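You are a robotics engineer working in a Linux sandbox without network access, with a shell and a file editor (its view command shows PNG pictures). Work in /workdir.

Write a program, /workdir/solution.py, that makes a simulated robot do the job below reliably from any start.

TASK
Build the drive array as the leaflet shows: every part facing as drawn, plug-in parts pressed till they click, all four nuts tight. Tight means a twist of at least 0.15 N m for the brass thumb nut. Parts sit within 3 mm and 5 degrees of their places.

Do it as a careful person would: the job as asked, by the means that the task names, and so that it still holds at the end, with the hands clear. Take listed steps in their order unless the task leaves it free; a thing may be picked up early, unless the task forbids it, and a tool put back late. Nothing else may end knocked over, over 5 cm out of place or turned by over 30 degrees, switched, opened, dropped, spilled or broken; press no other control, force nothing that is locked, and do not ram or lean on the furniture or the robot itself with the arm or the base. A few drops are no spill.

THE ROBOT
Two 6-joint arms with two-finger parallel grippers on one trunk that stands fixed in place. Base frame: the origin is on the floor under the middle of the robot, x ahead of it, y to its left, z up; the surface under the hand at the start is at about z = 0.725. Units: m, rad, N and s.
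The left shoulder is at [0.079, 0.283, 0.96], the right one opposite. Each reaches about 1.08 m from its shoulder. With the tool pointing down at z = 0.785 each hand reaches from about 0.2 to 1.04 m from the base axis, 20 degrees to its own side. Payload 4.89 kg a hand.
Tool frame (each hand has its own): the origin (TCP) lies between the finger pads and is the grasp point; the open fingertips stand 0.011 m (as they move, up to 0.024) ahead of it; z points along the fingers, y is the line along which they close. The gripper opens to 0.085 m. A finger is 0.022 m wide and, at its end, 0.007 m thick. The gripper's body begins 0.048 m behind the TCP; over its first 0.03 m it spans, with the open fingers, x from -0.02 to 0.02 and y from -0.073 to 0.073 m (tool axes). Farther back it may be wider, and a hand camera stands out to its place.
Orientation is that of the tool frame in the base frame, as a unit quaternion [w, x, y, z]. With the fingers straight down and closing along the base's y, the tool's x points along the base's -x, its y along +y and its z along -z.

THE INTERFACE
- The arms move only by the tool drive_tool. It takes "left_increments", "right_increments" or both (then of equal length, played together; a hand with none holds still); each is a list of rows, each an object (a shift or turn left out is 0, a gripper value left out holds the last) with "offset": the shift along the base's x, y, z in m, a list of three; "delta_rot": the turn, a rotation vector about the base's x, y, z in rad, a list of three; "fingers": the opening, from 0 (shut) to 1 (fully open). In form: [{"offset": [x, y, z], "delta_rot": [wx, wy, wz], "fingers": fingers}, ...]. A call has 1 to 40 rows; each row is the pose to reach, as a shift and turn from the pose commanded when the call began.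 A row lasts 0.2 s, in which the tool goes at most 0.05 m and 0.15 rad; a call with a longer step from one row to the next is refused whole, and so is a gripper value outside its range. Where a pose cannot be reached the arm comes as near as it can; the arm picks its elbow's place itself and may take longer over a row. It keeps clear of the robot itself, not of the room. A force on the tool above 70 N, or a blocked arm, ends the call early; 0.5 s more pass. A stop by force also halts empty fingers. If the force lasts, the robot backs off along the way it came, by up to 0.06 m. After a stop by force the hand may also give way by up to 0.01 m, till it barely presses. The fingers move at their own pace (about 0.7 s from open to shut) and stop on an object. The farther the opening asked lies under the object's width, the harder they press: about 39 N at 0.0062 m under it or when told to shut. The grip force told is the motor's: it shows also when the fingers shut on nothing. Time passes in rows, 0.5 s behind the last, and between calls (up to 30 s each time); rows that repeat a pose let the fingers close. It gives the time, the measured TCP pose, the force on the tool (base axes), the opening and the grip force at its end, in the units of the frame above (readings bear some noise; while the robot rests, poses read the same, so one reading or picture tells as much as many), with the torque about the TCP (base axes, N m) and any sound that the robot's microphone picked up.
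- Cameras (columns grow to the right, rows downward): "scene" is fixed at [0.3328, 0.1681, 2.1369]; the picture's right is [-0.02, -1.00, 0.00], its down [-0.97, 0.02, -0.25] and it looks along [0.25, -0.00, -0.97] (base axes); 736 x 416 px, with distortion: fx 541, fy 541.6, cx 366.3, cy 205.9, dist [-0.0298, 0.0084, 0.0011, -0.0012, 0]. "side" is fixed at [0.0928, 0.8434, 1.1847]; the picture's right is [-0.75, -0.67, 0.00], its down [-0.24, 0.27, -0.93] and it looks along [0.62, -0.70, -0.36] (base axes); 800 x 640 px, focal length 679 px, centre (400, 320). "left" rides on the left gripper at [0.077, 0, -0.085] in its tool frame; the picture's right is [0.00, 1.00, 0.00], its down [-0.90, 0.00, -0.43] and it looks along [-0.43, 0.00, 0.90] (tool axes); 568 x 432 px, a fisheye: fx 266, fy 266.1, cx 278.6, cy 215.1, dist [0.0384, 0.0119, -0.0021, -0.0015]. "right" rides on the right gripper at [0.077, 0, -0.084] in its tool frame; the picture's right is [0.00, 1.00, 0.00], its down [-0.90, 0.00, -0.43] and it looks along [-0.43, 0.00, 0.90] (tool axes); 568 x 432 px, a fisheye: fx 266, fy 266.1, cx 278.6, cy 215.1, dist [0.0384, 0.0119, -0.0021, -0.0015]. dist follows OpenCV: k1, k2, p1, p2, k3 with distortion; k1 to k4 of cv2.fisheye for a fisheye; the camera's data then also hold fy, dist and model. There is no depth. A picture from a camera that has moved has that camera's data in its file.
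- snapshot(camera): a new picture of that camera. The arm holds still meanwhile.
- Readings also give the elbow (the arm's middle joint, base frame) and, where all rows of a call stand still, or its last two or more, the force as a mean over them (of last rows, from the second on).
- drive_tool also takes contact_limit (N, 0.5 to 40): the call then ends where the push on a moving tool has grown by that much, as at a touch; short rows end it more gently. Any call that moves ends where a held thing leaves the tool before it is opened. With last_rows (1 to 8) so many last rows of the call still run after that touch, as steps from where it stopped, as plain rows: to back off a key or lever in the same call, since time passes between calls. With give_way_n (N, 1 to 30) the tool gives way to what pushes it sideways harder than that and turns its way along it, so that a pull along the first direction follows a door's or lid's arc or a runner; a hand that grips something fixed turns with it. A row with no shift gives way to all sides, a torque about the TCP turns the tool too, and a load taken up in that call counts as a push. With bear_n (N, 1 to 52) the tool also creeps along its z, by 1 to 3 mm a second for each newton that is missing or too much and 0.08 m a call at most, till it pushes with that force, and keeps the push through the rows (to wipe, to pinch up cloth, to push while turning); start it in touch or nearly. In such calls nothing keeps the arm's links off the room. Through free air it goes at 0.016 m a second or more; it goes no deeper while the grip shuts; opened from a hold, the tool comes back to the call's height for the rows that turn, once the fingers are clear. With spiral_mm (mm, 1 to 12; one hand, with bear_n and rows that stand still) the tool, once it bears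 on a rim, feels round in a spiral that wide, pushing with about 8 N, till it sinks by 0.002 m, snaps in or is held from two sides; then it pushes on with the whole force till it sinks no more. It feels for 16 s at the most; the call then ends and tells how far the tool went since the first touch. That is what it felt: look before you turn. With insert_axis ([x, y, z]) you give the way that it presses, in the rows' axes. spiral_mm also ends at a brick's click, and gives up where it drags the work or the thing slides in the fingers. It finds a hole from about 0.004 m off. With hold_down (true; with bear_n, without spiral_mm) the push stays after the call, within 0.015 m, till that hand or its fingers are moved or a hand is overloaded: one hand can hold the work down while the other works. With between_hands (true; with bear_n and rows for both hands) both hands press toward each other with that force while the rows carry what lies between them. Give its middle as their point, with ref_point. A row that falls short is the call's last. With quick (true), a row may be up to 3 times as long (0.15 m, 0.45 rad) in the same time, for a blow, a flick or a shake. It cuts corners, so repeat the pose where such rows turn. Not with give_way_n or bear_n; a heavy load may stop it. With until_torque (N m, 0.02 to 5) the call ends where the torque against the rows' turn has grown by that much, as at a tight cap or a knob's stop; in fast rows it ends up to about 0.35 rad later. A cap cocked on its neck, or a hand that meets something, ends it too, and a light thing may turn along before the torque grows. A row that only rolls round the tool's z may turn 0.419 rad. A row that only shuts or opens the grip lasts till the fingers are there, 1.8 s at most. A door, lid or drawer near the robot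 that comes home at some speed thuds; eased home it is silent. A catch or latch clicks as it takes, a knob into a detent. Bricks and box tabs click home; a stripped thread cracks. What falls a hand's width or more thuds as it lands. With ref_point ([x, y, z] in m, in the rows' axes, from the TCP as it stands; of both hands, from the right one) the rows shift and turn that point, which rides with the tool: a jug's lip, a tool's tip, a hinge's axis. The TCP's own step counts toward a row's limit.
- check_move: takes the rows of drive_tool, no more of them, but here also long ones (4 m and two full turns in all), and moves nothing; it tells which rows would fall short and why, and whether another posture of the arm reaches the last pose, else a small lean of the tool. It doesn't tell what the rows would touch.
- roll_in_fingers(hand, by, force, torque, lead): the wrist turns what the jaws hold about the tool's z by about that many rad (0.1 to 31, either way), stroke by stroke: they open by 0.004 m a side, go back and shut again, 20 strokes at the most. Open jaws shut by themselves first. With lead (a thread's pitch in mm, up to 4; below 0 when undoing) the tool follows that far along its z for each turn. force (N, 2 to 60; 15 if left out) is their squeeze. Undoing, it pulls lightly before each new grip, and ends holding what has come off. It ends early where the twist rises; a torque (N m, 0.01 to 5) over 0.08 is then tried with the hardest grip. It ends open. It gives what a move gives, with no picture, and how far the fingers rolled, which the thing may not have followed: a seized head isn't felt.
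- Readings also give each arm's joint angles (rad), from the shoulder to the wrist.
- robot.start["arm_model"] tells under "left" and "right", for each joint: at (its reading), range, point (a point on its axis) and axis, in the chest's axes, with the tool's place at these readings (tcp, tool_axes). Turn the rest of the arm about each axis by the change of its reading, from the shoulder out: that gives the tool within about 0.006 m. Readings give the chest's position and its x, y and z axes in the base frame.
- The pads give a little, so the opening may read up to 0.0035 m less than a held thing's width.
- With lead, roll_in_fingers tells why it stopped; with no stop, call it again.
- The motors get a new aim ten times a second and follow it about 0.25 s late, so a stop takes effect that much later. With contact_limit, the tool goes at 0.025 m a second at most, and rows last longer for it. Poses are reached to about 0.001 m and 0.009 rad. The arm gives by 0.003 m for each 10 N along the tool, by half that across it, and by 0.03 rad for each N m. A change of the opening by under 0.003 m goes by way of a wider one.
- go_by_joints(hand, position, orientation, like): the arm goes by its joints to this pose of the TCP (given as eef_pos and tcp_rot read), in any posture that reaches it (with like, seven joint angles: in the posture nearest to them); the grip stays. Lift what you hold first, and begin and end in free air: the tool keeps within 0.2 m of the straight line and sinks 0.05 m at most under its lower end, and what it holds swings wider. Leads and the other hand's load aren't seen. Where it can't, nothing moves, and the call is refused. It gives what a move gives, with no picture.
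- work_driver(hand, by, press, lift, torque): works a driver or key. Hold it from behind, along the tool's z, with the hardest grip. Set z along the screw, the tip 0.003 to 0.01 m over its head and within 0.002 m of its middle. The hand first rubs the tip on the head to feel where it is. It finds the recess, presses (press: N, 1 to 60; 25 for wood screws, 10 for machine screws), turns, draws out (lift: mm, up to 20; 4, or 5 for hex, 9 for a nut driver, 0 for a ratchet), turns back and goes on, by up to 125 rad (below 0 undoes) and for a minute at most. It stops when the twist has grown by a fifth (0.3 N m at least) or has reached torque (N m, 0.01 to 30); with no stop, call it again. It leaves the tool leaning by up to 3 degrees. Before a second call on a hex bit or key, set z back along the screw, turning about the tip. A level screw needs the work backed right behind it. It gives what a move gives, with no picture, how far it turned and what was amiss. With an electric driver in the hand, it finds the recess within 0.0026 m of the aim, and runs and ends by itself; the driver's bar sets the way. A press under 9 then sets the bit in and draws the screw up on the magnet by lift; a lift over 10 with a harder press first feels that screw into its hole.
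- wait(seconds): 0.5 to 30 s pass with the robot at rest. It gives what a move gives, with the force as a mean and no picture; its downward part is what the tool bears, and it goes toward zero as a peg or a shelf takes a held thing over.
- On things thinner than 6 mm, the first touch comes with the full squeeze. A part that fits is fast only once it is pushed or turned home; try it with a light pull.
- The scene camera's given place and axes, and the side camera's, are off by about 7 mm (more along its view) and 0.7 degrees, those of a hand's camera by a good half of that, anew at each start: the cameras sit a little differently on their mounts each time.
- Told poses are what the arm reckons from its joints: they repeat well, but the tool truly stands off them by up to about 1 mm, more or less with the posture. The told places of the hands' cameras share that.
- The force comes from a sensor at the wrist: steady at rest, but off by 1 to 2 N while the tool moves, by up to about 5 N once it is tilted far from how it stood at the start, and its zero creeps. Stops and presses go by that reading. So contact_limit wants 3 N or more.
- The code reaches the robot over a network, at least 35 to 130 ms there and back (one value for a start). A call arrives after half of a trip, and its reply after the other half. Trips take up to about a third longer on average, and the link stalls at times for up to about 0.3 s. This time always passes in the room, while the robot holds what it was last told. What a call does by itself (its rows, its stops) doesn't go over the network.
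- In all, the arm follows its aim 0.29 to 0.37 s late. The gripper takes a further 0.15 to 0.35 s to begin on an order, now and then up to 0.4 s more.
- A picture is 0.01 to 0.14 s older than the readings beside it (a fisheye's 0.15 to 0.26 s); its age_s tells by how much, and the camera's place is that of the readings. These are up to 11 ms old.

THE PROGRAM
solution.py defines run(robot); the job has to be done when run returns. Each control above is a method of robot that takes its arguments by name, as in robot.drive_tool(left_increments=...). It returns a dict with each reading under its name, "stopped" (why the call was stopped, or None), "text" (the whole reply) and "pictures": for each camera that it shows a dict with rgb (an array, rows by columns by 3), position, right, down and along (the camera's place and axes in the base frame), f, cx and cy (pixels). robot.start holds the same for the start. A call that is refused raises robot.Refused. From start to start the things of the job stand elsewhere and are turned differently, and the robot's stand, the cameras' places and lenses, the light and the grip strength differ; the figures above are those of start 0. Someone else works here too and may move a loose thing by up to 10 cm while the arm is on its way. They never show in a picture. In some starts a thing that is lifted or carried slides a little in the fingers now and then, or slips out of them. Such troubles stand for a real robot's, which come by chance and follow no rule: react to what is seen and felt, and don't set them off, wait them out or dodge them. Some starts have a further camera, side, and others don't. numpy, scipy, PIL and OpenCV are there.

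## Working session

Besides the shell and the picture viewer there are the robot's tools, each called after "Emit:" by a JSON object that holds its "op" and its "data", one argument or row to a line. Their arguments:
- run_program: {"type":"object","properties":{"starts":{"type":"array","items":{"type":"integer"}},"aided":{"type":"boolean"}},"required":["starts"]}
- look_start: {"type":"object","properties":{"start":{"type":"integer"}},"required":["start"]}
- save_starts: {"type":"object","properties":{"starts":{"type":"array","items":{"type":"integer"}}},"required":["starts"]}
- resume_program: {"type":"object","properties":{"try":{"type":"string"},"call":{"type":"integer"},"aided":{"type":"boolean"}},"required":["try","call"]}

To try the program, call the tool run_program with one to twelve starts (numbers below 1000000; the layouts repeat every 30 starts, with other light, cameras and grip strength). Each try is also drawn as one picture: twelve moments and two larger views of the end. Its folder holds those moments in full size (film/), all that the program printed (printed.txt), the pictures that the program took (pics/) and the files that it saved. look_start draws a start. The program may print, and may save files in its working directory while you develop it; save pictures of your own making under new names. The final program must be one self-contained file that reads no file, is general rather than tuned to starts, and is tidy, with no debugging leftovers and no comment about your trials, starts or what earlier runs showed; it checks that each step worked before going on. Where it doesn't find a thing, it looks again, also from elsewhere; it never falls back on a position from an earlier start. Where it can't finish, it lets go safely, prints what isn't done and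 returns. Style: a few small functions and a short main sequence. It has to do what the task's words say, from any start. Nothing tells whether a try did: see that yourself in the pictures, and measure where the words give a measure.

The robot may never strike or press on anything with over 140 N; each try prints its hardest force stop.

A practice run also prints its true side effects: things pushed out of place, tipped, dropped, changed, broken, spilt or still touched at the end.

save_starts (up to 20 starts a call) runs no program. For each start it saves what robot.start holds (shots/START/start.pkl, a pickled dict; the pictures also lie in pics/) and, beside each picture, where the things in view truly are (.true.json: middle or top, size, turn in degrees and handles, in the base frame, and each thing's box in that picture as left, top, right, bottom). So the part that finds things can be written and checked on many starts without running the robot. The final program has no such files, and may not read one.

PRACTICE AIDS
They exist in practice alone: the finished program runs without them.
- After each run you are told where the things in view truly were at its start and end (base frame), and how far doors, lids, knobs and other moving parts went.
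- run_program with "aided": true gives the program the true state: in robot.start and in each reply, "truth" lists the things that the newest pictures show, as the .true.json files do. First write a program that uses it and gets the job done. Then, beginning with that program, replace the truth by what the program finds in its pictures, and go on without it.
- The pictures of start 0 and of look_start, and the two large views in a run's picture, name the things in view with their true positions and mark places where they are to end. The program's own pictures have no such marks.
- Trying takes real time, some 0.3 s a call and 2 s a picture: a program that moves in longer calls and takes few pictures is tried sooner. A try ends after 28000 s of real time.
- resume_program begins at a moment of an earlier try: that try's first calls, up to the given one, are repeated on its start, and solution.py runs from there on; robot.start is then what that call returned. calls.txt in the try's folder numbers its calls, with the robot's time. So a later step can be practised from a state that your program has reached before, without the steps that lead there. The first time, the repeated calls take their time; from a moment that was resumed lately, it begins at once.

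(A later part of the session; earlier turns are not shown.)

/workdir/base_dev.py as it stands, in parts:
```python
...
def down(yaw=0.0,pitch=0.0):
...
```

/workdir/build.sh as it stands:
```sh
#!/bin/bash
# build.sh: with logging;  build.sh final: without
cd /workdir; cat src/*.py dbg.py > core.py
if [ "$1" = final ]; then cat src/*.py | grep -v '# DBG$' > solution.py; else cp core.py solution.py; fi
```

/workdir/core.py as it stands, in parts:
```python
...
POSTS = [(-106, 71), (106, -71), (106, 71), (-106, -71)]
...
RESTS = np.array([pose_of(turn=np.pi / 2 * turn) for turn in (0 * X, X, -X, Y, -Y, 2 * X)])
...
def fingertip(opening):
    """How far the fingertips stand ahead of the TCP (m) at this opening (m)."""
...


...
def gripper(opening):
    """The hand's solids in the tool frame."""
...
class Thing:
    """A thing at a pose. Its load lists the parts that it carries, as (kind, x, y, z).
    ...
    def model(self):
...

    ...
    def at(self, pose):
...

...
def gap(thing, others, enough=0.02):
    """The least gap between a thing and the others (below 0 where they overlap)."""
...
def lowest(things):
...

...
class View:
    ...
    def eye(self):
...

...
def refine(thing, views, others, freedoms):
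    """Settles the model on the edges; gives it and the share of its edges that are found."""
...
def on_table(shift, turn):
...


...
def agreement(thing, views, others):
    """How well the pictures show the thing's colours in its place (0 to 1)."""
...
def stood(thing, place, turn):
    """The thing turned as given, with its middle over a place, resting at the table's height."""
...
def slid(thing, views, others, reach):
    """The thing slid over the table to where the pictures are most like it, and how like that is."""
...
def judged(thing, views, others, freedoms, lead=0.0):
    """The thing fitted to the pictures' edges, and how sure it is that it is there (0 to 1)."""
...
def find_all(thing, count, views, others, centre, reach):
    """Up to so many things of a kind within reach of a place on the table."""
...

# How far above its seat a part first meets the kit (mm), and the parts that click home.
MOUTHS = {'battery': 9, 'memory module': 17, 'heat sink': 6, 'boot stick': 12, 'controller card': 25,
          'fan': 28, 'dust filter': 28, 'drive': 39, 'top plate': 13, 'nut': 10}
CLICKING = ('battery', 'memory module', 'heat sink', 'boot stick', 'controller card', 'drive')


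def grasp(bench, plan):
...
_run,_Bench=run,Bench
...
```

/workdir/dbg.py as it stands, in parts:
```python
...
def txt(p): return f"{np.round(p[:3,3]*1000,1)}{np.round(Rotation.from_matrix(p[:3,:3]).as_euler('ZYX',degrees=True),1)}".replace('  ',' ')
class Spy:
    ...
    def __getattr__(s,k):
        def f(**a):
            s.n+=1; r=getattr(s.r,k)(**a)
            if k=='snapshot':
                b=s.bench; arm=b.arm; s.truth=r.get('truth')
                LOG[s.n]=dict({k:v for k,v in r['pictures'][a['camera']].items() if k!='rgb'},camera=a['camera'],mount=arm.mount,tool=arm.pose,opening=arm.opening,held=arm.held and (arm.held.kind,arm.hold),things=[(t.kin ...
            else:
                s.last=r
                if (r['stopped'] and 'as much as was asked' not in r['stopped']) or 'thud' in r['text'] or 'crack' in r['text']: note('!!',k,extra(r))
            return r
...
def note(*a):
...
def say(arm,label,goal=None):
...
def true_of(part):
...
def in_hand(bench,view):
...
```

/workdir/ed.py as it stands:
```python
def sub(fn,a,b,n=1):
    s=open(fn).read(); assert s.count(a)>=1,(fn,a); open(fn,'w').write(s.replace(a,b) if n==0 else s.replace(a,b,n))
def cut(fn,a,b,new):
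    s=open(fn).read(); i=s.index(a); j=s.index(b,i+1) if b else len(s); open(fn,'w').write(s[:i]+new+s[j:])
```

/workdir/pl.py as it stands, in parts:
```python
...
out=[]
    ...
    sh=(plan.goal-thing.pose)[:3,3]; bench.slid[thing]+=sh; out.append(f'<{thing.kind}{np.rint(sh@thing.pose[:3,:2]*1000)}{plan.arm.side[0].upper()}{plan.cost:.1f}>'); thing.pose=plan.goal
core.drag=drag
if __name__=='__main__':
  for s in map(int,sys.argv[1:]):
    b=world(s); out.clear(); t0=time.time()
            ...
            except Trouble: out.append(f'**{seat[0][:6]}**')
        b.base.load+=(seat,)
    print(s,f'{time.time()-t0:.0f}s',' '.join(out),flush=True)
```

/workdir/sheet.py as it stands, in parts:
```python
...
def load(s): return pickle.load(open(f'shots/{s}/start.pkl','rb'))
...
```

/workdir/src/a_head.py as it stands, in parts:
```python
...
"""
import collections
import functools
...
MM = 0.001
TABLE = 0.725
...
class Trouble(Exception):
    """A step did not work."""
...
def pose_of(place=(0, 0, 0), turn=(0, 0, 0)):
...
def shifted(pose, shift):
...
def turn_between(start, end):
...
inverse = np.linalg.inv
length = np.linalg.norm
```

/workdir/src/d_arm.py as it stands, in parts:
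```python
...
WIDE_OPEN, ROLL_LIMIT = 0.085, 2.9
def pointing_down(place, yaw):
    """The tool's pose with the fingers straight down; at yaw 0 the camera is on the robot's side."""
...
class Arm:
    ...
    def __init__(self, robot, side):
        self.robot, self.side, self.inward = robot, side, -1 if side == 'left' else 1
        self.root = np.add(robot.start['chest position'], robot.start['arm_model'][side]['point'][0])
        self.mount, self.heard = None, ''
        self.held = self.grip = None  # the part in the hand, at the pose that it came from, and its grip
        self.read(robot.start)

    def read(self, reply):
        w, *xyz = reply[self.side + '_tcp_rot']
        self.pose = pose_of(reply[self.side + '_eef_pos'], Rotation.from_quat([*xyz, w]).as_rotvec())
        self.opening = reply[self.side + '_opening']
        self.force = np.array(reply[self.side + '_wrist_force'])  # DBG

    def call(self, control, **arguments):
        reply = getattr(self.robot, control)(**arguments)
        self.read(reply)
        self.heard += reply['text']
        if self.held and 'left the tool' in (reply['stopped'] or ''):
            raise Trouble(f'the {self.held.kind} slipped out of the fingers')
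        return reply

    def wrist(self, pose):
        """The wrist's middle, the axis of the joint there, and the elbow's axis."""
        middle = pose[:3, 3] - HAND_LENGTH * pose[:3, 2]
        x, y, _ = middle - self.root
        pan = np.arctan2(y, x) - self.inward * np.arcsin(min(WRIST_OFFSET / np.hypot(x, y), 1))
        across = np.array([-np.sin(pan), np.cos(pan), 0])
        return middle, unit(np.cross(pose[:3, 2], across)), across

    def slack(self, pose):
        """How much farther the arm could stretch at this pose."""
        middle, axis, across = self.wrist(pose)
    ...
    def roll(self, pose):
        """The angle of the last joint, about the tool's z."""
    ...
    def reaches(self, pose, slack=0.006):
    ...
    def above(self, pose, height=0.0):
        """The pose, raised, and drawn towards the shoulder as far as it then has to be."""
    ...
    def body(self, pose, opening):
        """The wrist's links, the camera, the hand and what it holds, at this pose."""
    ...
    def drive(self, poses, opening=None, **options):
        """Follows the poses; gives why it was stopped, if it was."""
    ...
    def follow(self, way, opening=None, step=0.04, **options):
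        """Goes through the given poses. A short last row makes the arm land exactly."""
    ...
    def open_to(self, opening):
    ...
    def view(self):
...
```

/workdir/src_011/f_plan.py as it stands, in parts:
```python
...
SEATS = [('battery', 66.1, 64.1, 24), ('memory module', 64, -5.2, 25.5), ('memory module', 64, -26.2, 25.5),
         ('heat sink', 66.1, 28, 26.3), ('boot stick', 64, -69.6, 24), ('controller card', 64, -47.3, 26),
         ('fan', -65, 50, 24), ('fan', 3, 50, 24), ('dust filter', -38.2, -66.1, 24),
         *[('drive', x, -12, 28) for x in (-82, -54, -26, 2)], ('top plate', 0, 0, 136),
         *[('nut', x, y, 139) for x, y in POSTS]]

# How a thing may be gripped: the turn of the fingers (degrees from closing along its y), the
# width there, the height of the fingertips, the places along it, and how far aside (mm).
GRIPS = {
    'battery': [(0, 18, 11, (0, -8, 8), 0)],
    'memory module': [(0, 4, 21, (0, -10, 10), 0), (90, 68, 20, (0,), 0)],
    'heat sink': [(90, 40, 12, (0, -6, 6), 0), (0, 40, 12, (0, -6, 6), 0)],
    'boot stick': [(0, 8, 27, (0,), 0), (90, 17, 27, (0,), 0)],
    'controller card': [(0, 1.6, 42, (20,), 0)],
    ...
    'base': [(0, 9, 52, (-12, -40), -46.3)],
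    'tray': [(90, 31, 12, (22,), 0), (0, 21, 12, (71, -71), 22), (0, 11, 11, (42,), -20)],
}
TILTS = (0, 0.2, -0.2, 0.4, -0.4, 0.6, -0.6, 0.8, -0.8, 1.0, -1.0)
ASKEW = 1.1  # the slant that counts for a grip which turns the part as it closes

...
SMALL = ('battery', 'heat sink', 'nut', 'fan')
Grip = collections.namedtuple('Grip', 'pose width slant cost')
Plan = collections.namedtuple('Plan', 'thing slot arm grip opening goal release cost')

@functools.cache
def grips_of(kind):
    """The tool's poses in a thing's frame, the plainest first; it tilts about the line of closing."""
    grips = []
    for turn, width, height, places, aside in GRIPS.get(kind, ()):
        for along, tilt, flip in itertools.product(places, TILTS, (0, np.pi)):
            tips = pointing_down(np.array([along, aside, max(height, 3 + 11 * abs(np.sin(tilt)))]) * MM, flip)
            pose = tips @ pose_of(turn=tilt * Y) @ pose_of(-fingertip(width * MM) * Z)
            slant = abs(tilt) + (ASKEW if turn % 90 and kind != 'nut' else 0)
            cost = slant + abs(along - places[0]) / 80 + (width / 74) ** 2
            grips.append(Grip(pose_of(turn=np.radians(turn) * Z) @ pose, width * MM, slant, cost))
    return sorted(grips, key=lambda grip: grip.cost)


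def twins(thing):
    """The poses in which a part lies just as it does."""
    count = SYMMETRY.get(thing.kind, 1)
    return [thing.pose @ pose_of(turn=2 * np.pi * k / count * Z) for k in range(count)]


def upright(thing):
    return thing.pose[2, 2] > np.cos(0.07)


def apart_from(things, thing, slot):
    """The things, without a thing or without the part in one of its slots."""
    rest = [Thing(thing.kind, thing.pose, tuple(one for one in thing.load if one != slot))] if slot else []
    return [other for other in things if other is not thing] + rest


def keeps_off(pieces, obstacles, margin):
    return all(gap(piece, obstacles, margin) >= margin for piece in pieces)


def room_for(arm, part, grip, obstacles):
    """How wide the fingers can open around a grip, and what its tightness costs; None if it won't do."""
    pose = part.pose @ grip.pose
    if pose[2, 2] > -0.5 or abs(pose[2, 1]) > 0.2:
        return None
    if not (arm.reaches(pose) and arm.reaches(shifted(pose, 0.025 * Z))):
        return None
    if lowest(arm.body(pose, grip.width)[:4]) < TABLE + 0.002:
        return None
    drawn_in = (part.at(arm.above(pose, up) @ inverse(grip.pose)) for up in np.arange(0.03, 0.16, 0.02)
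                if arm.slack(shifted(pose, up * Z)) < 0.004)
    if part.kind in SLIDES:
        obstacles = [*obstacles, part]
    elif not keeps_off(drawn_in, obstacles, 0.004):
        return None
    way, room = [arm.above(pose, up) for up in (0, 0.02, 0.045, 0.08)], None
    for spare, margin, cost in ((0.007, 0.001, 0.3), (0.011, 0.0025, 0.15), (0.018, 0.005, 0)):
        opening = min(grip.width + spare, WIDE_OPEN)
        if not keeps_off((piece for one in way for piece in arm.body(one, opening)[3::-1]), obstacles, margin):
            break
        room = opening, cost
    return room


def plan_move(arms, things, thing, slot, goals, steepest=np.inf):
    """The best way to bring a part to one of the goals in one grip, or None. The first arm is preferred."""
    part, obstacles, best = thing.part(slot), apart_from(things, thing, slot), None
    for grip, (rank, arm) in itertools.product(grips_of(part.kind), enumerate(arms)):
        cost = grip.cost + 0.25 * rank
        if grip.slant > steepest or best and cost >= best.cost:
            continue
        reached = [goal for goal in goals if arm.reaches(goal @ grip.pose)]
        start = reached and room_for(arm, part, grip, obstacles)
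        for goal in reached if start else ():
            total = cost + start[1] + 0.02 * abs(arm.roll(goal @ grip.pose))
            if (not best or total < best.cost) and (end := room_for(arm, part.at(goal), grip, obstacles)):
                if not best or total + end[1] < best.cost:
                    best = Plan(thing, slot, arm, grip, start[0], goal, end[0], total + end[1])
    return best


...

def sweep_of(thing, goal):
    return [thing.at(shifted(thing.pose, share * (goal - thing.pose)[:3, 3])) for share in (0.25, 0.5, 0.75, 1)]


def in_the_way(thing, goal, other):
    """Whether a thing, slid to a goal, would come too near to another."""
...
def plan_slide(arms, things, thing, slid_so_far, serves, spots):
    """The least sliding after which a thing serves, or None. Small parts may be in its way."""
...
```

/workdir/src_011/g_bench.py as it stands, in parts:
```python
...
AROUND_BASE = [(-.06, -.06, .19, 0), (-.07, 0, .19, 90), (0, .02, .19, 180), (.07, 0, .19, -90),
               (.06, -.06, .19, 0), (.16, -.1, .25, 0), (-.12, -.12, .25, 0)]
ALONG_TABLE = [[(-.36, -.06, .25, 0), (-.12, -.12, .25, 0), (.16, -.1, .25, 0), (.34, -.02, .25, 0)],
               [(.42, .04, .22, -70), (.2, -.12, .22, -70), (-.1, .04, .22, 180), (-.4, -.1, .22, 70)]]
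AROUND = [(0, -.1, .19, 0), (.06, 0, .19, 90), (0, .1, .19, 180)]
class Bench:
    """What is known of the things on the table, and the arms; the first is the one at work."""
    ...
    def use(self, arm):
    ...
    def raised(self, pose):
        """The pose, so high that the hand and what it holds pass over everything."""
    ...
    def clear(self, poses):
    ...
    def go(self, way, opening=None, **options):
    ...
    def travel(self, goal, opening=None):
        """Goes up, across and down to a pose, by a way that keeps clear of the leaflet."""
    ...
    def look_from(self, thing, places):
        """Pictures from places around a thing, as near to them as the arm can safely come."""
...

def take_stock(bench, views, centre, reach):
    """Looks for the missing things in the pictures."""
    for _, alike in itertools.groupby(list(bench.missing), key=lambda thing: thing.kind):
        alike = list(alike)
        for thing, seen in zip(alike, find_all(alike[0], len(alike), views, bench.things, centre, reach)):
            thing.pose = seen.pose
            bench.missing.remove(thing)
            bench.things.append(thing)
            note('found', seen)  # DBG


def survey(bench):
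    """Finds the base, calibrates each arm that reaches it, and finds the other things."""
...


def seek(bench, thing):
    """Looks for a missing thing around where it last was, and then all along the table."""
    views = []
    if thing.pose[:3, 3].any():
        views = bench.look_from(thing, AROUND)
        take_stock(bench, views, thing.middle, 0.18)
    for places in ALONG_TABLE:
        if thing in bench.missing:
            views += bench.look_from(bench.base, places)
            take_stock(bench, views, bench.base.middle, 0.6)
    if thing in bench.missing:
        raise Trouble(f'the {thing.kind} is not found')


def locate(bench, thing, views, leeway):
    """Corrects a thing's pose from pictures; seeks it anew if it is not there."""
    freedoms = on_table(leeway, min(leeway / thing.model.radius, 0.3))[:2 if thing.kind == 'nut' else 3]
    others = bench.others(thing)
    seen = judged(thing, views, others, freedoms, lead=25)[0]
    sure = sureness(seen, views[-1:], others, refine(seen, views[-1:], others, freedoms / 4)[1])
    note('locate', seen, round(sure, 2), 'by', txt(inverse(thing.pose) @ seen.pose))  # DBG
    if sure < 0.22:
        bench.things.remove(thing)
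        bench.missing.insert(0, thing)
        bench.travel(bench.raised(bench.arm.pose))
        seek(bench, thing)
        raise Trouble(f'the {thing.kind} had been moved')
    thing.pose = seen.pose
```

```bash
cd /workdir && cat > e1.py <<'E'
from ed import *
# ---- arm
f='src/d_arm.py'
sub(f,"""        self.held = self.grip = None  # the part in the hand, at the pose that it came from, and its grip
""","""        self.held = self.grip = None  # the part in the hand, at the pose that it came from, and its grip
        self.dropped = None  # a part that has got away, at the pose where it is likeliest
""")
cut(f,"    def call(self","    def wrist(",'''    def call(self, control, **arguments):
        try:
            reply = getattr(self.robot, control)(**arguments)
        except self.robot.Refused as refusal:
            raise Trouble(f'the {self.side} arm refused: {refusal}') from refusal
        self.read(reply)
        self.heard += reply['text']
        if self.held and ('left the tool' in reply['text'] or self.opening < self.grip.width / 3):
            fell_back = length((self.part.middle - self.held.middle)[:2]) < 0.015
            self.drop(self.held if fell_back else self.part, 'slipped out of the fingers')
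        return reply

    def drop(self, part, how):
        """Notes that a part is not where it was meant to be, and ends the step."""
        self.held, self.dropped = None, Thing(part.kind, part.pose, fallen=True)
        raise Trouble(f'the {part.kind} {how}')

''')
# ---- plan
f='src/f_plan.py'
sub(f,"(90, 31, 12, (22,), 0)","(90, 27, 12, (22,), 0)")
sub(f,"""# How a thing may be gripped:""","""# How far above its seat a part first meets the kit (mm), and the parts that click home.
MOUTHS = {'battery': 9, 'memory module': 17, 'heat sink': 6, 'boot stick': 12, 'controller card': 25,
          'fan': 28, 'dust filter': 28, 'drive': 39, 'top plate': 13, 'nut': 10}
CLICKING = ('battery', 'memory module', 'heat sink', 'boot stick', 'controller card', 'drive')

# How a thing may be gripped:""")
sub(f,"ASKEW = 1.1  # the slant that counts for a grip which turns the part as it closes","ASKEW = 1.1  # the slant that counts for a grip which leaves in doubt how the part is turned")
cut(f,"@functools.cache\ndef grips_of","def twins(",'''@functools.cache
def grips_from(*ways):
    """The tool's poses in an upright thing's frame, the plainest first; it tilts about the line of closing."""
    grips = []
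    for turn, width, height, places, aside in ways:
        for along, tilt, flip in itertools.product(places, TILTS, (0, np.pi)):
            tips = pointing_down(np.array([along, aside, max(height, 3 + 11 * abs(np.sin(tilt)))]) * MM, flip)
            pose = tips @ pose_of(turn=tilt * Y) @ pose_of(-fingertip(width * MM) * Z)
            slant = abs(tilt) + (ASKEW if turn % 30 else 0)
            cost = slant + abs(along - places[0]) / 80 + (width / 74) ** 2
            grips.append(Grip(pose_of(turn=np.radians(turn) * Z) @ pose, width * MM, slant, cost))
    return sorted(grips, key=lambda grip: grip.cost)


def lying_grips(part):
    """Grips for a part that has fallen over: across each level axis that fits between the fingers."""
    axes, size = part.pose[:3, :3].T, part.model.size
    for across in np.flatnonzero((abs(axes[:, 2]) < 0.2) & (size < 0.074)):
        width, span = size[across], (axes * size[:, None])[np.argmax(size * (np.arange(3) != across))]
        for share, tilt, flip in itertools.product((0, 0.28, -0.28), TILTS, (-np.pi / 2, np.pi / 2)):
            pad = pointing_down(part.middle + share * span, np.arctan2(*axes[across, 1::-1]) + flip)
            pose = pad @ pose_of(turn=tilt * Y) @ pose_of((0.005 * np.sign(tilt), 0, 0.006 - fingertip(width)))
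            pose = shifted(pose, max(TABLE + MM - lowest([Thing('hand', pose, shape=gripper(width))]), 0) * Z)
            if gap(Thing('hand', pose, shape=gripper(width + 0.007)), [part]) > 0:
                slant = ASKEW + abs(tilt)
                yield Grip(inverse(part.pose) @ pose, width, slant, slant + abs(share) + (width / 74 / MM) ** 2)


def grips_of(part):
    lying = lying_grips(part) if part.pose[2, 2] < 0.9 else []
    return [*grips_from(*GRIPS.get(part.kind, ())), *sorted(lying, key=lambda grip: grip.cost)]


''')
cut(f,"def room_for(","    drawn_in =",'''def room_for(arm, part, grip, obstacles, rise=0.025):
    """How wide the fingers can open around a grip, and what its tightness costs; None if it won't do.

    The hand has to be able to rise straight up from there, by so much.
    """
    pose = part.pose @ grip.pose
    if pose[2, 2] > -0.5 or abs(pose[2, 1]) > 0.2:
        return None
    if not (arm.reaches(pose) and arm.reaches(shifted(pose, rise * Z))):
        return None
    if lowest(arm.body(pose, grip.width)[:4]) < TABLE + MM / 2:
        return None
''')
cut(f,"def plan_move(","def sweep_of(",'''def plan_move(arms, things, thing, slot, goals, steepest=np.inf, rise=0.025):
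    """The best way to bring a part to one of the goals in one grip, or None. The first arm is preferred."""
    part, obstacles, best = thing.part(slot), apart_from(things, thing, slot), None
    for grip, (rank, arm) in itertools.product(grips_of(part), enumerate(arms)):
        cost = grip.cost + 0.25 * rank
        if grip.slant > steepest or best and cost >= best.cost:
            continue
        reached = [goal for goal in goals if (goal @ grip.pose)[2, 2] < -0.5 and arm.reaches(goal @ grip.pose)]
        start = reached and room_for(arm, part, grip, obstacles)
        for goal in reached if start else ():
            total = cost + start[1] + 0.02 * abs(arm.roll(goal @ grip.pose))
            if (not best or total < best.cost) and (end := room_for(arm, part.at(goal), grip, obstacles, rise)):
                if not best or total + end[1] < best.cost:
                    best = Plan(thing, slot, arm, grip, start[0], goal, end[0], total + end[1])
    return best


def plan_fitting(arms, things, thing, slot, seated):
    """A way from a part's place straight into its seat. Small parts are stood up first.

    Nuts are turned, so their grip is upright.
    """
    if upright(thing) or thing.kind not in SMALL:
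        steepest = 0 if seated.kind == 'nut' else 1 if upright(thing) else np.inf
        return plan_move(arms, things, thing, slot, twins(seated), steepest, max(MOUTHS[seated.kind] + 3, 25) * MM)


def plan_press(arms, things, seated):
    """An arm, and its pose with the shut fingertips on a seated part; their seam lies across the part."""
    wide, _, high = seated.model.size / MM
    for grip in grips_from(*[(90, 0, high, (0,), aside) for aside in (0, -wide / 7, wide / 7)]):
        for arm in arms:
            if room_for(arm, seated, grip, things):
                return arm, seated.pose @ grip.pose
    raise Trouble(f'there is no room to press the {seated.kind}')


def able_arms(arms, things, thing, slot=None, steepest=np.inf):
    """The arms that can grip a part at all."""
    part, others = thing.part(slot), apart_from(things, thing, slot)
    grips = [grip for grip in grips_of(part) if grip.slant <= steepest]
    return [arm for arm in arms if any(room_for(arm, part, grip, others) for grip in grips)]


def stands_at(thing, spot, rests):
    return [stood(thing, spot, pose_of(turn=k * np.pi / 4 * Z) @ rest) for rest in rests for k in range(8)]


def plan_aside(arms, things, thing, spots, rests=RESTS[:1], onward=None):
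    """A way to put a loose part on a free spot; if asked, so that there is a good plan onward from there."""
    others = apart_from(things, thing, None)
    able = able_arms(arms, things, thing)
    merits = np.array([gap(stood(thing, spot, rests[0]), others, 0.06) - 0.03 * length(spot - thing.middle)
                       + 0.3 * min(0.1, *[arm.slack(pointing_down(spot, 0)) for arm in arms]) for spot in spots])
    for _ in range(5 if able else 0):
        spot = spots[merits.argmax()]
        merits[length(spots - spot, axis=1) < 0.06] = -np.inf
        stands = [one for one in stands_at(thing, spot, rests) if keeps_off([one], others, 0.015)]
        plans = [plan for one in stands if (plan := onward(one))] if onward else []
        for spare in (0.35, np.inf):
            if onward:
                stands = [plan.thing for plan in plans if plan.cost < min(one.cost for one in plans) + spare]
            if plan := plan_move(able, things, thing, None, [one.pose for one in stands]):
                return plan


def plan_regrip(arms, things, thing, spots, seated):
    """A way to put a loose part down so that it can go to its seat next, or else be stood up next."""
    others = apart_from(things, thing, None)

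    def fitting(one):
        return plan_fitting(arms, others, one, None, seated)

    def righting(one):
        return plan_move(arms, others, one, None, [stand.pose for stand in stands_at(one, one.middle, RESTS[:1])])

    if thing.kind not in SMALL:
        return plan_aside(arms, things, thing, spots, RESTS[[thing.rest]], fitting)
    return (plan_aside(arms, things, thing, spots, RESTS[:1], fitting)
            or plan_aside(arms, things, thing, spots, RESTS[1:5], righting))


''')
# ---- bench
f='src/g_bench.py'
cut(f,"def take_stock(","def survey(",'''def enter_found(bench, thing, seen):
    thing.pose = seen.pose
    bench.missing.remove(thing)
    bench.things.append(thing)
    note('found', seen, true_of(seen))  # DBG


def take_stock(bench, views, centre, reach):
    """Looks for the missing things in the pictures."""
    for _, alike in itertools.groupby(list(bench.missing), key=lambda thing: (thing.kind, thing.fallen)):
        alike = list(alike)
        for thing, seen in zip(alike, find_all(alike[0], len(alike), views, bench.things, centre, reach)):
            enter_found(bench, thing, seen)


''')
cut(f,"def seek(",None,'''def seek(bench, thing):
    """Looks for a missing thing where it last was, in a seat under that, around there, and all along the table."""
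    views = []
    if thing.pose[:3, 3].any():
        views = bench.look_from(thing, AROUND)
        seats = [bench.base.part(seat) for seat in SEATS if seat[0] == thing.kind and seat not in bench.base.load]
        for guess in [thing, *[thing.at(one.pose) for one in seats if length(one.middle - thing.middle) < 0.07]]:
            seen, sure = judged(guess, views, bench.things, on_table(0.01, 0.1), lead=25)
            note('guess', seen, sure)  # DBG
            if sure > 0.45:
                return enter_found(bench, thing, seen)
        take_stock(bench, views, thing.middle, 0.18)
    for places in ALONG_TABLE:
        if thing in bench.missing:
            views += bench.look_from(bench.base, places)
            take_stock(bench, views, bench.base.middle, 0.6)
    if thing in bench.missing:
        raise Trouble(f'the {thing.kind} is not found')


def locate(bench, thing, views, leeway):
    """Corrects a thing's pose from pictures; seeks it anew if the last does not show it there."""
    freedoms = on_table(leeway, min(leeway / thing.model.radius, 0.3))[:2 if thing.kind == 'nut' else 3]
    others = bench.others(thing)
    seen = judged(thing, views, others, freedoms, lead=25)[0]
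    sure = refine(seen, views[-1:], others, freedoms / 4)[1] * np.sqrt(agreement(seen, views, others))
    note('locate', seen, round(sure, 2), 'by', txt(inverse(thing.pose) @ seen.pose))  # DBG
    if sure < 0.22:
        bench.things.remove(thing)
        bench.missing.insert(0, thing)
        bench.travel(bench.raised(bench.arm.pose))
        seek(bench, thing)
        raise Trouble(f'the {thing.kind} was not where it had been')
    thing.pose = seen.pose
''')
E
python e1.py
cat > src/h_steps.py <<'E'

# ---------------------------------------------------------------- handling

def grasp(bench, plan):
    """Looks at a part twice on the way down to it and shuts the fingers; True if they are on it."""
    arm, thing, grip, planned = plan.arm, plan.thing, plan.grip, plan.thing.part(plan.slot)
    target = planned.pose @ grip.pose
    bench.use(arm)
    views = bench.look_from(thing, AROUND[::2]) if thing.kind == 'fan' or thing.fallen else []
    bench.travel(bench.raised(target), plan.opening)
    for leeway, height in ((0.012, 0.04), (0.004, 0)):
        views.append(arm.view())
        locate(bench, thing, views, leeway)
        part = thing.part(plan.slot)
        pose, others = part.pose @ grip.pose, apart_from(bench.things, thing, plan.slot)
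        shift, turn = length((pose - target)[:3, 3]), length(turn_between(target, pose))
        if turn > 0.4 or shift + turn / 30 > 0.0015 and not room_for(arm, part, grip, others):
            raise Trouble(f'the {part.kind} needs another grip')
        if height:
            bench.go([arm.above(pose, height)])
    bench.go([pose], step=0.005, contact_limit=6)
    arm.open_to(0)
    say(arm, 'shut')  # DBG
    return any(abs(arm.opening - one.width) < min(0.003, one.width / 2) for one in [grip, *grips_of(part)])


def pick_up(bench, plan):
    """Takes a part into the hand. Closing centres it between the fingers; the rest of the miss stays."""
    gripped = grasp(bench, plan)
    arm, part = plan.arm, plan.thing.part(plan.slot)
    if plan.slot:
        plan.thing.load = tuple(slot for slot in plan.thing.load if slot != plan.slot)
    else:
        bench.things.remove(part)
    if not gripped:
        arm.open_to(plan.opening)
        arm.drop(part, 'was missed by the fingers')
    miss = inverse(part.pose @ plan.grip.pose) @ arm.pose
    hold = plan.grip.pose @ pose_of(miss[:3, 3] * (1, 0, 1), turn_between(np.eye(4), miss) * Y)
    arm.held, arm.grip = part, plan.grip._replace(pose=hold)
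    bench.go([shifted(arm.pose, 0.025 * Z)], step=0.005, contact_limit=25)


def let_go(bench, opening):
    """Opens the fingers and rises clear."""
    bench.arm.held = None
    bench.arm.open_to(opening)
    bench.go([shifted(bench.arm.pose, 0.02 * Z), bench.raised(bench.arm.pose)], step=0.02)


def height_over(arm, goal):
    return (arm.part.pose - goal)[2, 3]


def lower(arm, goal, mouth, near):
    """Lowers the held part to a goal. Where it stops farther off than near, it feels for the way in."""
    arm.heard, target = '', goal @ arm.grip.pose
    say(arm, 'over', goal)  # DBG
    arm.follow([shifted(target, (mouth + 3 * MM) * Z), shifted(target, -0.008 * Z)], step=0.003, contact_limit=4)
    say(arm, 'touch', goal)  # DBG
    if 'snap' not in arm.heard and height_over(arm, goal) > near:
        arm.drive([arm.pose] * 3, bear_n=10, spiral_mm=3, insert_axis=[0, 0, -1])
        say(arm, 'spiral', goal)  # DBG


def set_down(bench, goal, opening):
    """Puts the held part down."""
    arm, part = bench.arm, bench.arm.held
    bench.travel(bench.arm.above(goal @ arm.grip.pose, 0.025))
    lower(arm, goal, 0.016, 0.008)
    astray = height_over(arm, goal) > 0.008
    part.pose, part.fallen = goal, goal[2, 2] < 0.9 or arm.grip.slant >= ASKEW
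    let_go(bench, opening)
    if astray:
        arm.drop(part, 'did not come down where it was meant to')
    bench.things.append(part)


def put_aside(bench, plan):
    pick_up(bench, plan)
    set_down(bench, plan.goal, plan.release)


def recover(bench):
    """After a step that went wrong: empties the hand, lifts it clear, and looks for what got away."""
    arm = bench.arm
    if arm.held:
        bench.travel(bench.raised(arm.pose))
        set_down(bench, arm.held.pose, min(arm.grip.width + 0.009, WIDE_OPEN))
    if arm.opening < 0.001 or arm.dropped:
        arm.open_to(arm.opening + 0.004)
    bench.travel(bench.raised(arm.pose))
    if part := arm.dropped:
        arm.dropped = None
        bench.missing.insert(0, part)
        seek(bench, part)


def drag(bench, plan):
    arm, thing = plan.arm, plan.thing
    if not grasp(bench, plan):
        let_go(bench, plan.opening)
        raise Trouble(f'the fingers missed the {thing.kind}')
    start = arm.pose
    for _ in range(2):
        arm.follow([shifted(start, (plan.goal - thing.pose)[:3, 3] * (1, 1, 0))], step=0.008)
        say(arm, 'slid')  # DBG
    shift = (arm.pose - start)[:3, 3] * (1, 1, 0)
    thing.pose = shifted(thing.pose, shift)
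    bench.slid[thing] += shift
    let_go(bench, plan.release)
    locate(bench, thing, [arm.view()], 0.012)


def clear_way(bench, thing, goal):
    """Sets aside the small parts in a thing's way, and those that it would hem in at its goal."""
    sweep = sweep_of(thing, goal)
    for part in [one for one in bench.things if one.kind in SMALL]:
        there = Thing(thing.kind, goal, tuple(SEATS) if (thing.kind, part.kind) == ('base', 'nut') else thing.load)
        if in_the_way(thing, goal, part) or not able_arms(bench.arms, [there, *bench.things], part):
            beside = [keeps_off([stood(part, spot, np.eye(4))], sweep, 0.06) for spot in bench.spots]
            if plan := plan_aside(bench.arms, bench.things, part, bench.spots[beside]):
                note('clear', part, txt(plan.goal))  # DBG
                put_aside(bench, plan)


def slide(bench, thing, serves):
    """Slides the base or the tray over the table till it serves; False if there is no way to."""
    plan = plan_slide(bench.arms, bench.things, thing, bench.slid[thing], serves, bench.spots)
    if plan:
        note('slide', thing, (plan.goal - thing.pose)[:3, 3])  # DBG
        clear_way(bench, thing, plan.goal)
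        drag(bench, plan)
    return bool(plan)


# ---------------------------------------------------------------- building

def posts_in_reach(bench, base, spare):
    return all(max(arm.slack(pointing_down(base.part(seat).pose[:3, 3] + 0.05 * Z, 0))
                   for arm in bench.arms) > spare for seat in SEATS[-len(POSTS):])


def make_room(bench):
    """Brings the posts into reach, and frees the parts that the hand cannot get at beside the kit."""
    base = bench.base
    stuck = [one for one in bench.things if one.kind in SMALL and not able_arms(bench.arms, bench.things, one)]
    if not (posts_in_reach(bench, base, 0.009) and keeps_off([base], stuck, 0.045)):
        slide(bench, base, lambda there: posts_in_reach(bench, there, 0.014) and keeps_off([there], stuck, 0.05))
    clear_way(bench, base, base.pose)


def sources(things, kind):
    """Where parts of a kind are that are not yet fitted: each a thing and its slot, or none."""
    return [(thing, slot) for thing in things if thing.kind != 'base'
            for slot in (None, *thing.load) if thing.part(slot).kind == kind]


def hands_out(bench, others, slot, seated, tray):
    """Whether, with the tray there, one part can go to its seat and the others can be gripped."""
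    return (all(able_arms(bench.arms, others, tray, one) for one in tray.load[::-1])
            and plan_fitting(bench.arms, others, tray, slot, seated))


def ease(bench, thing, slot, seated):
    """Slides a part's tray, or puts a loose part down anew, to bring it nearer to being fitted."""
    if slot:
        return slide(bench, thing, functools.partial(hands_out, bench, bench.others(thing), slot, seated))
    if plan := plan_regrip(bench.arms, bench.things, thing, bench.spots, seated):
        note('relay', thing, txt(plan.goal))  # DBG
        put_aside(bench, plan)
    return bool(plan)


def plan_seat(bench, seat):
    """A way to bring a part straight into a seat; where there is none, it makes one."""
    for _ in range(4):
        seated, found = bench.base.part(seat), sources(bench.things, seat[0])
        plans = [plan for source in found if (plan := plan_fitting(bench.arms, bench.things, *source, seated))]
        if plans:
            return min(plans, key=lambda plan: plan.cost)
        if not any(ease(bench, *source, seated) for source in found):
            for thing in dict(found):
                locate(bench, thing, bench.look_from(thing, AROUND), 0.012)
            for thing, _ in sources(bench.missing, seat[0])[:1]:
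                seek(bench, thing)
    raise Trouble(f'the {seat[0]} cannot be brought to its seat')


def hover(bench, place):
    """Brings the held part to just over its place in the base, looking at the base on the way."""
    arm, base, views = bench.arm, bench.base, []
    bench.travel(bench.raised(base.pose @ place @ arm.grip.pose))
    for leeway, height in ((0.008, 18), (0.003, 10)):
        if arm.held.kind != 'top plate':
            views.append(arm.view())
            locate(bench, base, views, leeway)
            in_hand(bench, views[-1])  # DBG
        over = shifted(base.pose @ place @ arm.grip.pose, (MOUTHS[arm.held.kind] + height) * MM * Z)
        bench.go([over], step=0.02)


def insert(bench, place):
    """Brings the held part into its seat, with a new look whenever it sticks at the mouth."""
    arm, kind = bench.arm, bench.arm.held.kind
    mouth, near = MOUTHS[kind] * MM, -1 if kind in CLICKING else 0.0072 if kind == 'nut' else 0.0025
    for _ in range(3):
        hover(bench, place)
        lower(arm, bench.base.pose @ place, mouth, near)
        wedged = 0.007 if 'held from two sides' in arm.heard else 0.002
        if 'snap' in arm.heard or height_over(arm, bench.base.pose @ place) < 0.6 * mouth + wedged:
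            return
        bench.go([shifted(bench.base.pose @ place @ arm.grip.pose, (mouth + 0.01) * Z)], step=0.01)
    raise Trouble(f'the {kind} does not go in')


def press_home(bench, seat):
    """Presses a part home with the fingertips, and feels whether it is down."""
    arm, pose = plan_press(bench.arms, bench.things, bench.base.part(seat))
    bench.use(arm)
    bench.travel(arm.above(pose, max(MOUTHS[seat[0]] * MM, 0.02)), 0)
    arm.heard = ''
    arm.follow([shifted(pose, 0.015 * Z), shifted(pose, -0.016 * Z)], step=0.002,
               contact_limit=35 if seat[0] in CLICKING else 8)
    height = gap(Thing('hand', arm.pose, shape=gripper(0)), [bench.base.part(seat)], 0.1)
    note('  poke rel', np.array([0, 0, round(height * 1000, 1)]), arm.force, 'snap' * ('snap' in arm.heard))  # DBG
    bench.go([shifted(arm.pose, 0.02 * Z), bench.raised(arm.pose)], step=0.02)
    if 'snap' not in arm.heard and height > 0.0025:
        part = bench.base.part(seat)
        arm.drop(part.at(shifted(part.pose, height * Z)), 'does not go home')


def screw_down(bench, place):
    """Turns the held nut till it is tight."""
    arm = bench.arm
    for _ in range(6):
        text = arm.call('roll_in_fingers', hand=arm.side, by=31, torque=0.25, lead=1.0)['text']
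        say(arm, 'rolled', bench.base.pose @ place)  # DBG
        if 'torque asked for' in text:
            return
    arm.drop(arm.part, 'does not get tight')


def fetch(bench, seat):
    """Fetches a part and puts it into its seat; True if it is heard or felt to be home."""
    base = bench.base
    if not base.load or not posts_in_reach(bench, base, 0.009):
        make_room(bench)
    plan = plan_seat(bench, seat)
    arm, place = plan.arm, inverse(base.pose) @ plan.goal
    note('=====', seat, arm.side, 'tilt', plan.grip.slant, 'width', plan.grip.width, plan.opening, plan.release, round(plan.cost, 2))  # DBG
    if seat[0] == 'top plate':
        bench.use(arm)
        locate(bench, base, bench.look_from(base, AROUND_BASE[:5:4]), 0.008)
    pick_up(bench, plan)
    insert(bench, place)
    home = 'snap' in arm.heard if seat[0] in CLICKING else height_over(arm, base.pose @ place) < 0.0025
    if seat[0] == 'nut':
        screw_down(bench, place)
    let_go(bench, max(plan.release, arm.opening))
    return home or seat[0] == 'nut'


def fit_part(bench, seat):
    """Fills a seat. A part that has fallen into it only needs pressing."""
    goal = bench.base.part(seat)
    inside = [thing for thing, _ in sources(bench.things, seat[0]) if thing.kind != 'nut'
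              and any(abs(pose - goal.pose).max() < 0.1 for pose in twins(thing))
              and length(thing.middle - goal.middle) < 0.004]
    if inside:
        bench.things.remove(inside[0])
    if inside or not fetch(bench, seat):
        press_home(bench, seat)
    seated(bench, seat)  # DBG
    bench.base.load += (seat,)
E
cat > src/z_main.py <<'E'


def persist(bench, step, *arguments):
    """Does a step; where it goes wrong, puts things in order and tries again."""
    for tried in range(7):
        try:
            if tried:
                recover(bench)
            return step(bench, *arguments)
        except Trouble as trouble:
            print(f'Trouble: {trouble}.')
            note('Trouble:', trouble)  # DBG
    raise Trouble('giving up')


def run(robot):
    bench = Bench(robot)
    try:
        persist(bench, survey)
        for seat in SEATS:
            persist(bench, fit_part, seat)
    except Trouble:
        print('Not fitted:', ', '.join(seat[0] for seat in SEATS if seat not in bench.base.load))
    with contextlib.suppress(Trouble):
        persist(bench, Bench.park)
E
sed -i 's/^import collections$/import collections\nimport contextlib/' src/a_head.py
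sed -i 's/arm.hold/arm.grip.pose/' dbg.py
```

```text
(no output)
```

```bash
cd /workdir && python - <<'E'
from ed import *
sub('src/h_steps.py',"""    if arm.opening < 0.001 or arm.dropped:
        arm.open_to(arm.opening + 0.004)
""","""    if arm.squeeze > 5:
        arm.open_to(arm.opening + 0.006)
""")
sub('src/d_arm.py',"self.opening = reply[self.side + '_opening']","self.opening, self.squeeze = reply[self.side + '_opening'], reply[self.side + '_grasp_force']")
sub('pl.py',"core.drag=drag","core.drag=drag\ndef nolook(*a): raise Trouble('x')\ncore._Bench.look_from=nolook")
sub('pl.py',"        b.base.load+=(seat,)","""            if seat[0]!='nut':
                try: a,p=plan_press(b.arms,b.things,b.base.part(seat)); t=np.arccos(-p[2,2]); out[-1]+=f'/p{a.side[0]}{t:.1f}' if t>.01 or a is not b.arm else ''
                except Trouble: out[-1]+='/**p'
        b.base.load+=(seat,)""")
E
./build.sh; export OMP_NUM_THREADS=1 OPENBLAS_NUM_THREADS=1; cat sv2.py; (timeout 550 python pl.py 2 22 16 0 5 4 & timeout 550 python pl.py 12 28 14 19 1 3; wait)
```

```text
from dv import *
import time,sys,os
from tr import truth
NAMES={'backup battery':'battery','copper heat sink':'heat sink','cooling fan':'fan','array drive':'drive','brass thumb nut':'nut'}
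def pr(t): return ','.join(f'{100*x:.0f}' for x in getattr(t,'parts',()))
def data(s):
    D=pickle.load(open(f'runs/009_start{s}/pics.pkl','rb')); D.pop('mounts'); ps=list(D.values())
    fn=f'/tmp/cal{s}.pkl'; scene=View(ps[0])
    if not os.path.exists(fn):
        base=find_all(Thing('base',np.eye(4)),1,[scene],[],(.7,0),.9)[0]; print('scene',pr(base),txt(base)); leaf=inverse(base.pose)@find_leaflet(base,[scene]).pose
        for k in range(1,len(ps)-8,5):
            vs=[runview(dict(p,mount=None)) for p in ps[k:k+5]]
            base,sure=find_at(base,base.middle,vs[:1],[]); print(' first',pr(base),txt(base))
            m,base=calibrate(vs,base,[]); print('  cal',txt(base))
        pickle.dump((m,base.pose,leaf),open(fn,'wb'))
    m,b,leaf=pickle.load(open(fn,'rb'))
    if not os.path.exists(fn+'2'):
        m,b=calibrate([runview(dict(p,mount=m)) for p in ps[-13:-4]],Thing('base',b),[]); pickle.dump((m,b.pose,leaf),open(fn+'2','wb'))
    m,b,leaf=pickle.load(open(fn+'2','rb'))
    V=[runview(dict(p,mount=m)) for p in ps[-13:]]
    if not os.path.exists(fn+'3'):
        l=find_leaflet(Thing('base',b),[V[6],V[7]]); print((inverse(b)@l.pose)[:3,3].round(3),leaf[:3,3].round(3)); pickle.dump(l.pose,open(fn+'3','wb'))
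    return scene,V,[Thing('base',b),Thing('leaflet',pickle.load(open(fn+'3','rb'))),Thing('wall',b)]
if __name__=='__main__':
  ims=[]
  for s in map(int,sys.argv[1:]):
    scene,V,T=data(s); t=time.time(); tr=truth(s%30); out=[]
    for kind,n in (('tray',1),('rack',1),('top plate',1),('heat sink',1),('battery',1),('fan',2),('nut',4)):
        q=Thing(kind,np.eye(4),HOLDS.get(kind,())); F=find_all(q,n,V[:9],T,T[0].middle,.6); T+=F
        o=kind[-4:]
        for th in F:
            c=[(length((np.array(x['centre'])-th.middle)[:2])*1000,x['yaw']) for x in tr if NAMES.get(x['name'],x['name'])==th.kind]
            o+=' '+pr(th)
            if kind in('tray','rack'): o+=f'@{np.degrees(yaw_of(th.pose)):.0f}'
            elif c and kind!='nut': e,y=min(c); o+=f'/{e:.0f}mm{(np.degrees(yaw_of(th.pose))-y+90)%360-90:.0f}d'+(f'T{np.degrees(np.arccos(th.pose[2,2])):.0f}' if kind=='fan' else '')
        if len(F)<n: o+=' MISSING'
        r=[x for x in q.spare if hasattr(x,'parts')]
        if r: o+=f' [{len(q.spare)}:{pr(max(r,key=lambda x:np.prod(x.parts)))}]'
        out.append(o)
    print(s,f'{time.time()-t:.0f}s',' | '.join(out),flush=True)
    pickle.dump([(t.kind,t.pose,t.load) for t in T],open(f'/tmp/T{s}.pkl','wb'))
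12 5s <base[-10. -20.]L0.0> [batL0.1] baL0.2/pl0.4 meL0.0 meL0.7 heL0.4 boR0.3/pl0.4 coR0.4 faL0.7 faR1.0/pl0.0 duR0.3/pl0.0 drL0.6 drL0.6 drL0.6 drL0.3 toL0.1 nuL0.1 nuL0.1 - -
2 7s <base[ 20. -10.]L0.0> baR0.7/pr0.4 meR0.0 meR0.3 heR0.4 boR0.0/pr0.4 coR0.4 [fanR1.1] faL0.5 [fanR1.2] faR0.3/pl0.0 duR0.3 drR0.5/pl0.0 drR0.6 drR0.6 drR0.3 toL0.3 nuL0.1 [nutL0.5] nuL0.1 - -
22 6s <base[  0. -20.]L0.0> [batL0.3] baL0.2/pl0.4 meR0.3 meR0.5 heR0.4 boR0.0/pr0.4 coR0.4 faR0.6/pl0.0 [fanR0.0] faR0.3/pl0.0 duR0.3 drR0.5/pl0.0 drR0.6 drR0.6 drR0.3 toL0.3 nuL0.1 nuL0.1 - -
28 9s [batL0.1] [heaL0.5] <base[  20. -130.]L0.0> [batL0.1] baL0.2/pl0.4 meR0.3 meR0.3 heR0.4 boR0.2/pr0.4 coR0.4 faR1.1/pl0.0 [fanR1.3] faR0.4/pl0.0 <tray[ -5. -35.]R0.4> duR1.0 drR0.5/pl0.0 drL0.8 drL0.6 drL0.3 toL0.1 nuL0.1 nuL0.1 - -
16 4s [heaR0.5] <base[  0. -70.]L0.0> baL0.2/pl0.4 meR0.3 meR0.3 heR0.4 boR0.0/pr0.4 coR0.4 faR0.6/pl0.0 [fanR1.8] faR0.4/pl0.0 duR0.3 drR0.5/pl0.0 drR0.6 drR0.6 drR0.3 toL0.3 nuL0.1 nuL0.1 - -
14 5s [nutL0.1] <base[-10. -40.]L0.0> [nutL0.1] baL0.3/pl0.4 meL0.0 meL0.3 heL0.4 boL0.2/pl0.4 coL0.4 faL0.4 [fanR0.2] faL0.5 duR0.6 drL0.6 drL0.6 drL0.6 drL0.3 toL0.1 nuL0.1 nuL0.1 - -
0 3s <base[-10. -20.]L0.0> baL0.2/pl0.4 meL0.0 meL1.0 heL0.4 boL0.2/pl0.4 coL0.4 faL0.2 [fanR1.1] faL0.5 duR0.6/pl0.0 drL0.6 drL0.6 drL0.6 drL0.3 toL0.1 nuL0.1 nuL0.1 - -
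19 5s [fanL0.0] [heaL0.3] [nutL0.1] <base[  0. -70.]L0.0> baL0.2/pl0.4 meR0.3 meR0.3 heR0.7 boR0.0/pr0.4 coR0.4 faL0.5 faR0.6/pl0.0 duR1.1 drR0.5/pl0.0 drR0.6 drR0.6 drR0.3 toL0.3 nuL0.1 nuL0.1 - -
5 8s [batR0.3] [nutL0.3] <base[  20. -130.]L0.0> [batR0.3] baR0.2/pr0.4 meR0.0 meR0.3 heL0.6 boR0.3/pr0.4 <tray[ 15. -15.]R0.3> coR0.4 faR1.1/pl0.0 [fanR1.1] faR0.4/pl0.0 duR1.1 drR0.5/pl0.0 drR0.8/pl0.0 drR0.6 drR0.3 toL0.3 nuL0.1 nuL0.1 - -
1 6s [batL0.1] <base[  0. -40.]L0.0> [batL0.1] baL0.2/pl0.4 meL0.0 meL0.5 heL0.4 boR0.3/pr0.4 coR0.4 faR0.6/pl0.0 faR0.4/pl0.0 duR0.3 drR0.5/pl0.0 drR0.8/pl0.0 drR0.6 drR0.3 toL0.3 nuL0.1 [nutL0.3] nuL0.1 - -
4 2s baR0.3/pr0.4 meR0.0 meR0.5 heR0.4 boR0.0/pr0.4 coR0.4 faR0.2 faR0.2 duR0.3 drR0.3 drR0.6 drR0.6 drR0.3 toR0.1 nuR0.1 nuR0.1 - -
3 4s [nutL0.1] <base[-10. -20.]L0.0> baL0.3/pl0.4 meL0.0 meL0.5 heL0.4 boL0.2/pl0.4 coL0.4 faR1.5/pl0.0 faL1.0 duR0.6/pl0.0 drL0.6 drL0.6 drL0.6 drL0.3 toL0.1 nuL0.1 [nutL0.5] nuL0.1 - -
```

```bash
cd /workdir && export OMP_NUM_THREADS=1 OPENBLAS_NUM_THREADS=1; ls runs | grep ^009 | sed 's/009_start//' | tr '\n' ' '; S=($(ls runs | grep ^009 | sed 's/009_start//')); (timeout 560 python sv2.py ${S[@]:0:6} & timeout 560 python sv2.py ${S[@]:6:6}; wait) 2>&1 | cut -c1-330
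```

```text
62 63 64 65 66 69 72 74 80 82 84 88 62 60s tray 63,80@-90 | rack 49,66@-83 | late 89,59/3mm1d | sink 60,85/3mm1d | tery 75,79/1mm1d | fan 77,95/3mm-0dT58 100,83/2mm0dT0 | nut 87,76 79,76 65,66 70,59
72 89s tray 66,74@-102 | rack 52,62@-72 | late 94,80/1mm-0d | sink 85,87/1mm1d | tery 86,81/0mm0d | fan 95,91/1mm-0dT0 75,62/1mm-1dT1 [10:44,53] | nut 90,76 81,74 88,77 85,75
63 45s tray 61,77@-90 | rack 58,66@-107 | late 91,52/1mm180d | sink 80,88/1mm0d | tery 81,71/1mm-0d | fan 82,75/3mm-2dT0 92,88/2mm-1dT0 | nut 85,73 87,72 82,61 75,48
74 46s tray 62,81@-90 | rack 53,66@-83 | late 90,57/2mm-0d | sink 72,85/1mm0d | tery 79,73/1mm-0d | fan 97,88/1mm1dT0 89,92/2mm-2dT0 | nut 81,71 89,73 79,62 68,67
64 41s tray 72,82@-135 | rack 54,63@-116 | late 93,60/1mm180d | sink 64,82/0mm1d | tery 65,82/2mm1d | fan 95,85/2mm2dT0 94,92/1mm1dT0 | nut 88,76 84,75 85,75 69,54
65 48s tray 67,79@-96 | rack 56,66@-79 | late 80,82/0mm0d | sink 82,86/0mm1d | tery 78,72/1mm-0d | fan 96,91/2mm3dT0 91,90/2mm-4dT0 | nut 84,71 78,68 77,46 59,64 [1:55,51]
80 69s tray 68,80@-88 | rack 52,69@-85 | late 81,64/1mm180d | sink 73,78/2mm-0d | tery 65,67/1mm-4d | fan 90,86/1mm-2dT0 92,96/2mm3dT0 | nut 91,75 80,71 84,64 53,63 [14:57,43]
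66 51s tray 68,79@-92 | rack 66,67@-89 | late 85,53/1mm0d | sink 87,89/0mm180d | tery 86,82/1mm1d | fan 99,94/1mm1dT0 95,82/1mm-0dT0 | nut 84,78 87,76 87,78 87,61
82 48s tray 65,79@-90 | rack 57,62@-68 | late 89,72/1mm180d | sink 84,85/1mm-0d | tery 71,78/1mm-2d | fan 94,74/2mm2dT9 95,87/1mm-3dT0 | nut 91,73 71,64 93,71 86,61
84 56s tray 67,83@-90 | rack 59,60@-95 | late 92,46/1mm-0d | sink 86,86/1mm181d | tery 70,69/1mm-1d | fan 96,93/0mm-0dT0 94,93/4mm1dT0 | nut 90,74 96,71 76,68 70,52
69 86s tray 67,78@-90 | rack 66,67@-91 | late 68,61/1mm-0d | sink 92,85/1mm0d | tery 91,81/1mm-1d | fan 98,84/1mm1dT0 62,64/779mm126dT59 [9:46,60] | nut 96,75 85,61 81,54 82,48
88 40s tray 71,78@-87 | rack 60,68@-89 | late 92,53/0mm-0d | sink 78,89/1mm180d | tery 74,77/1mm1d | fan 79,87/0mm-2dT0 100,94/2mm1dT0 | nut 91,74 91,75 90,77 90,63
```

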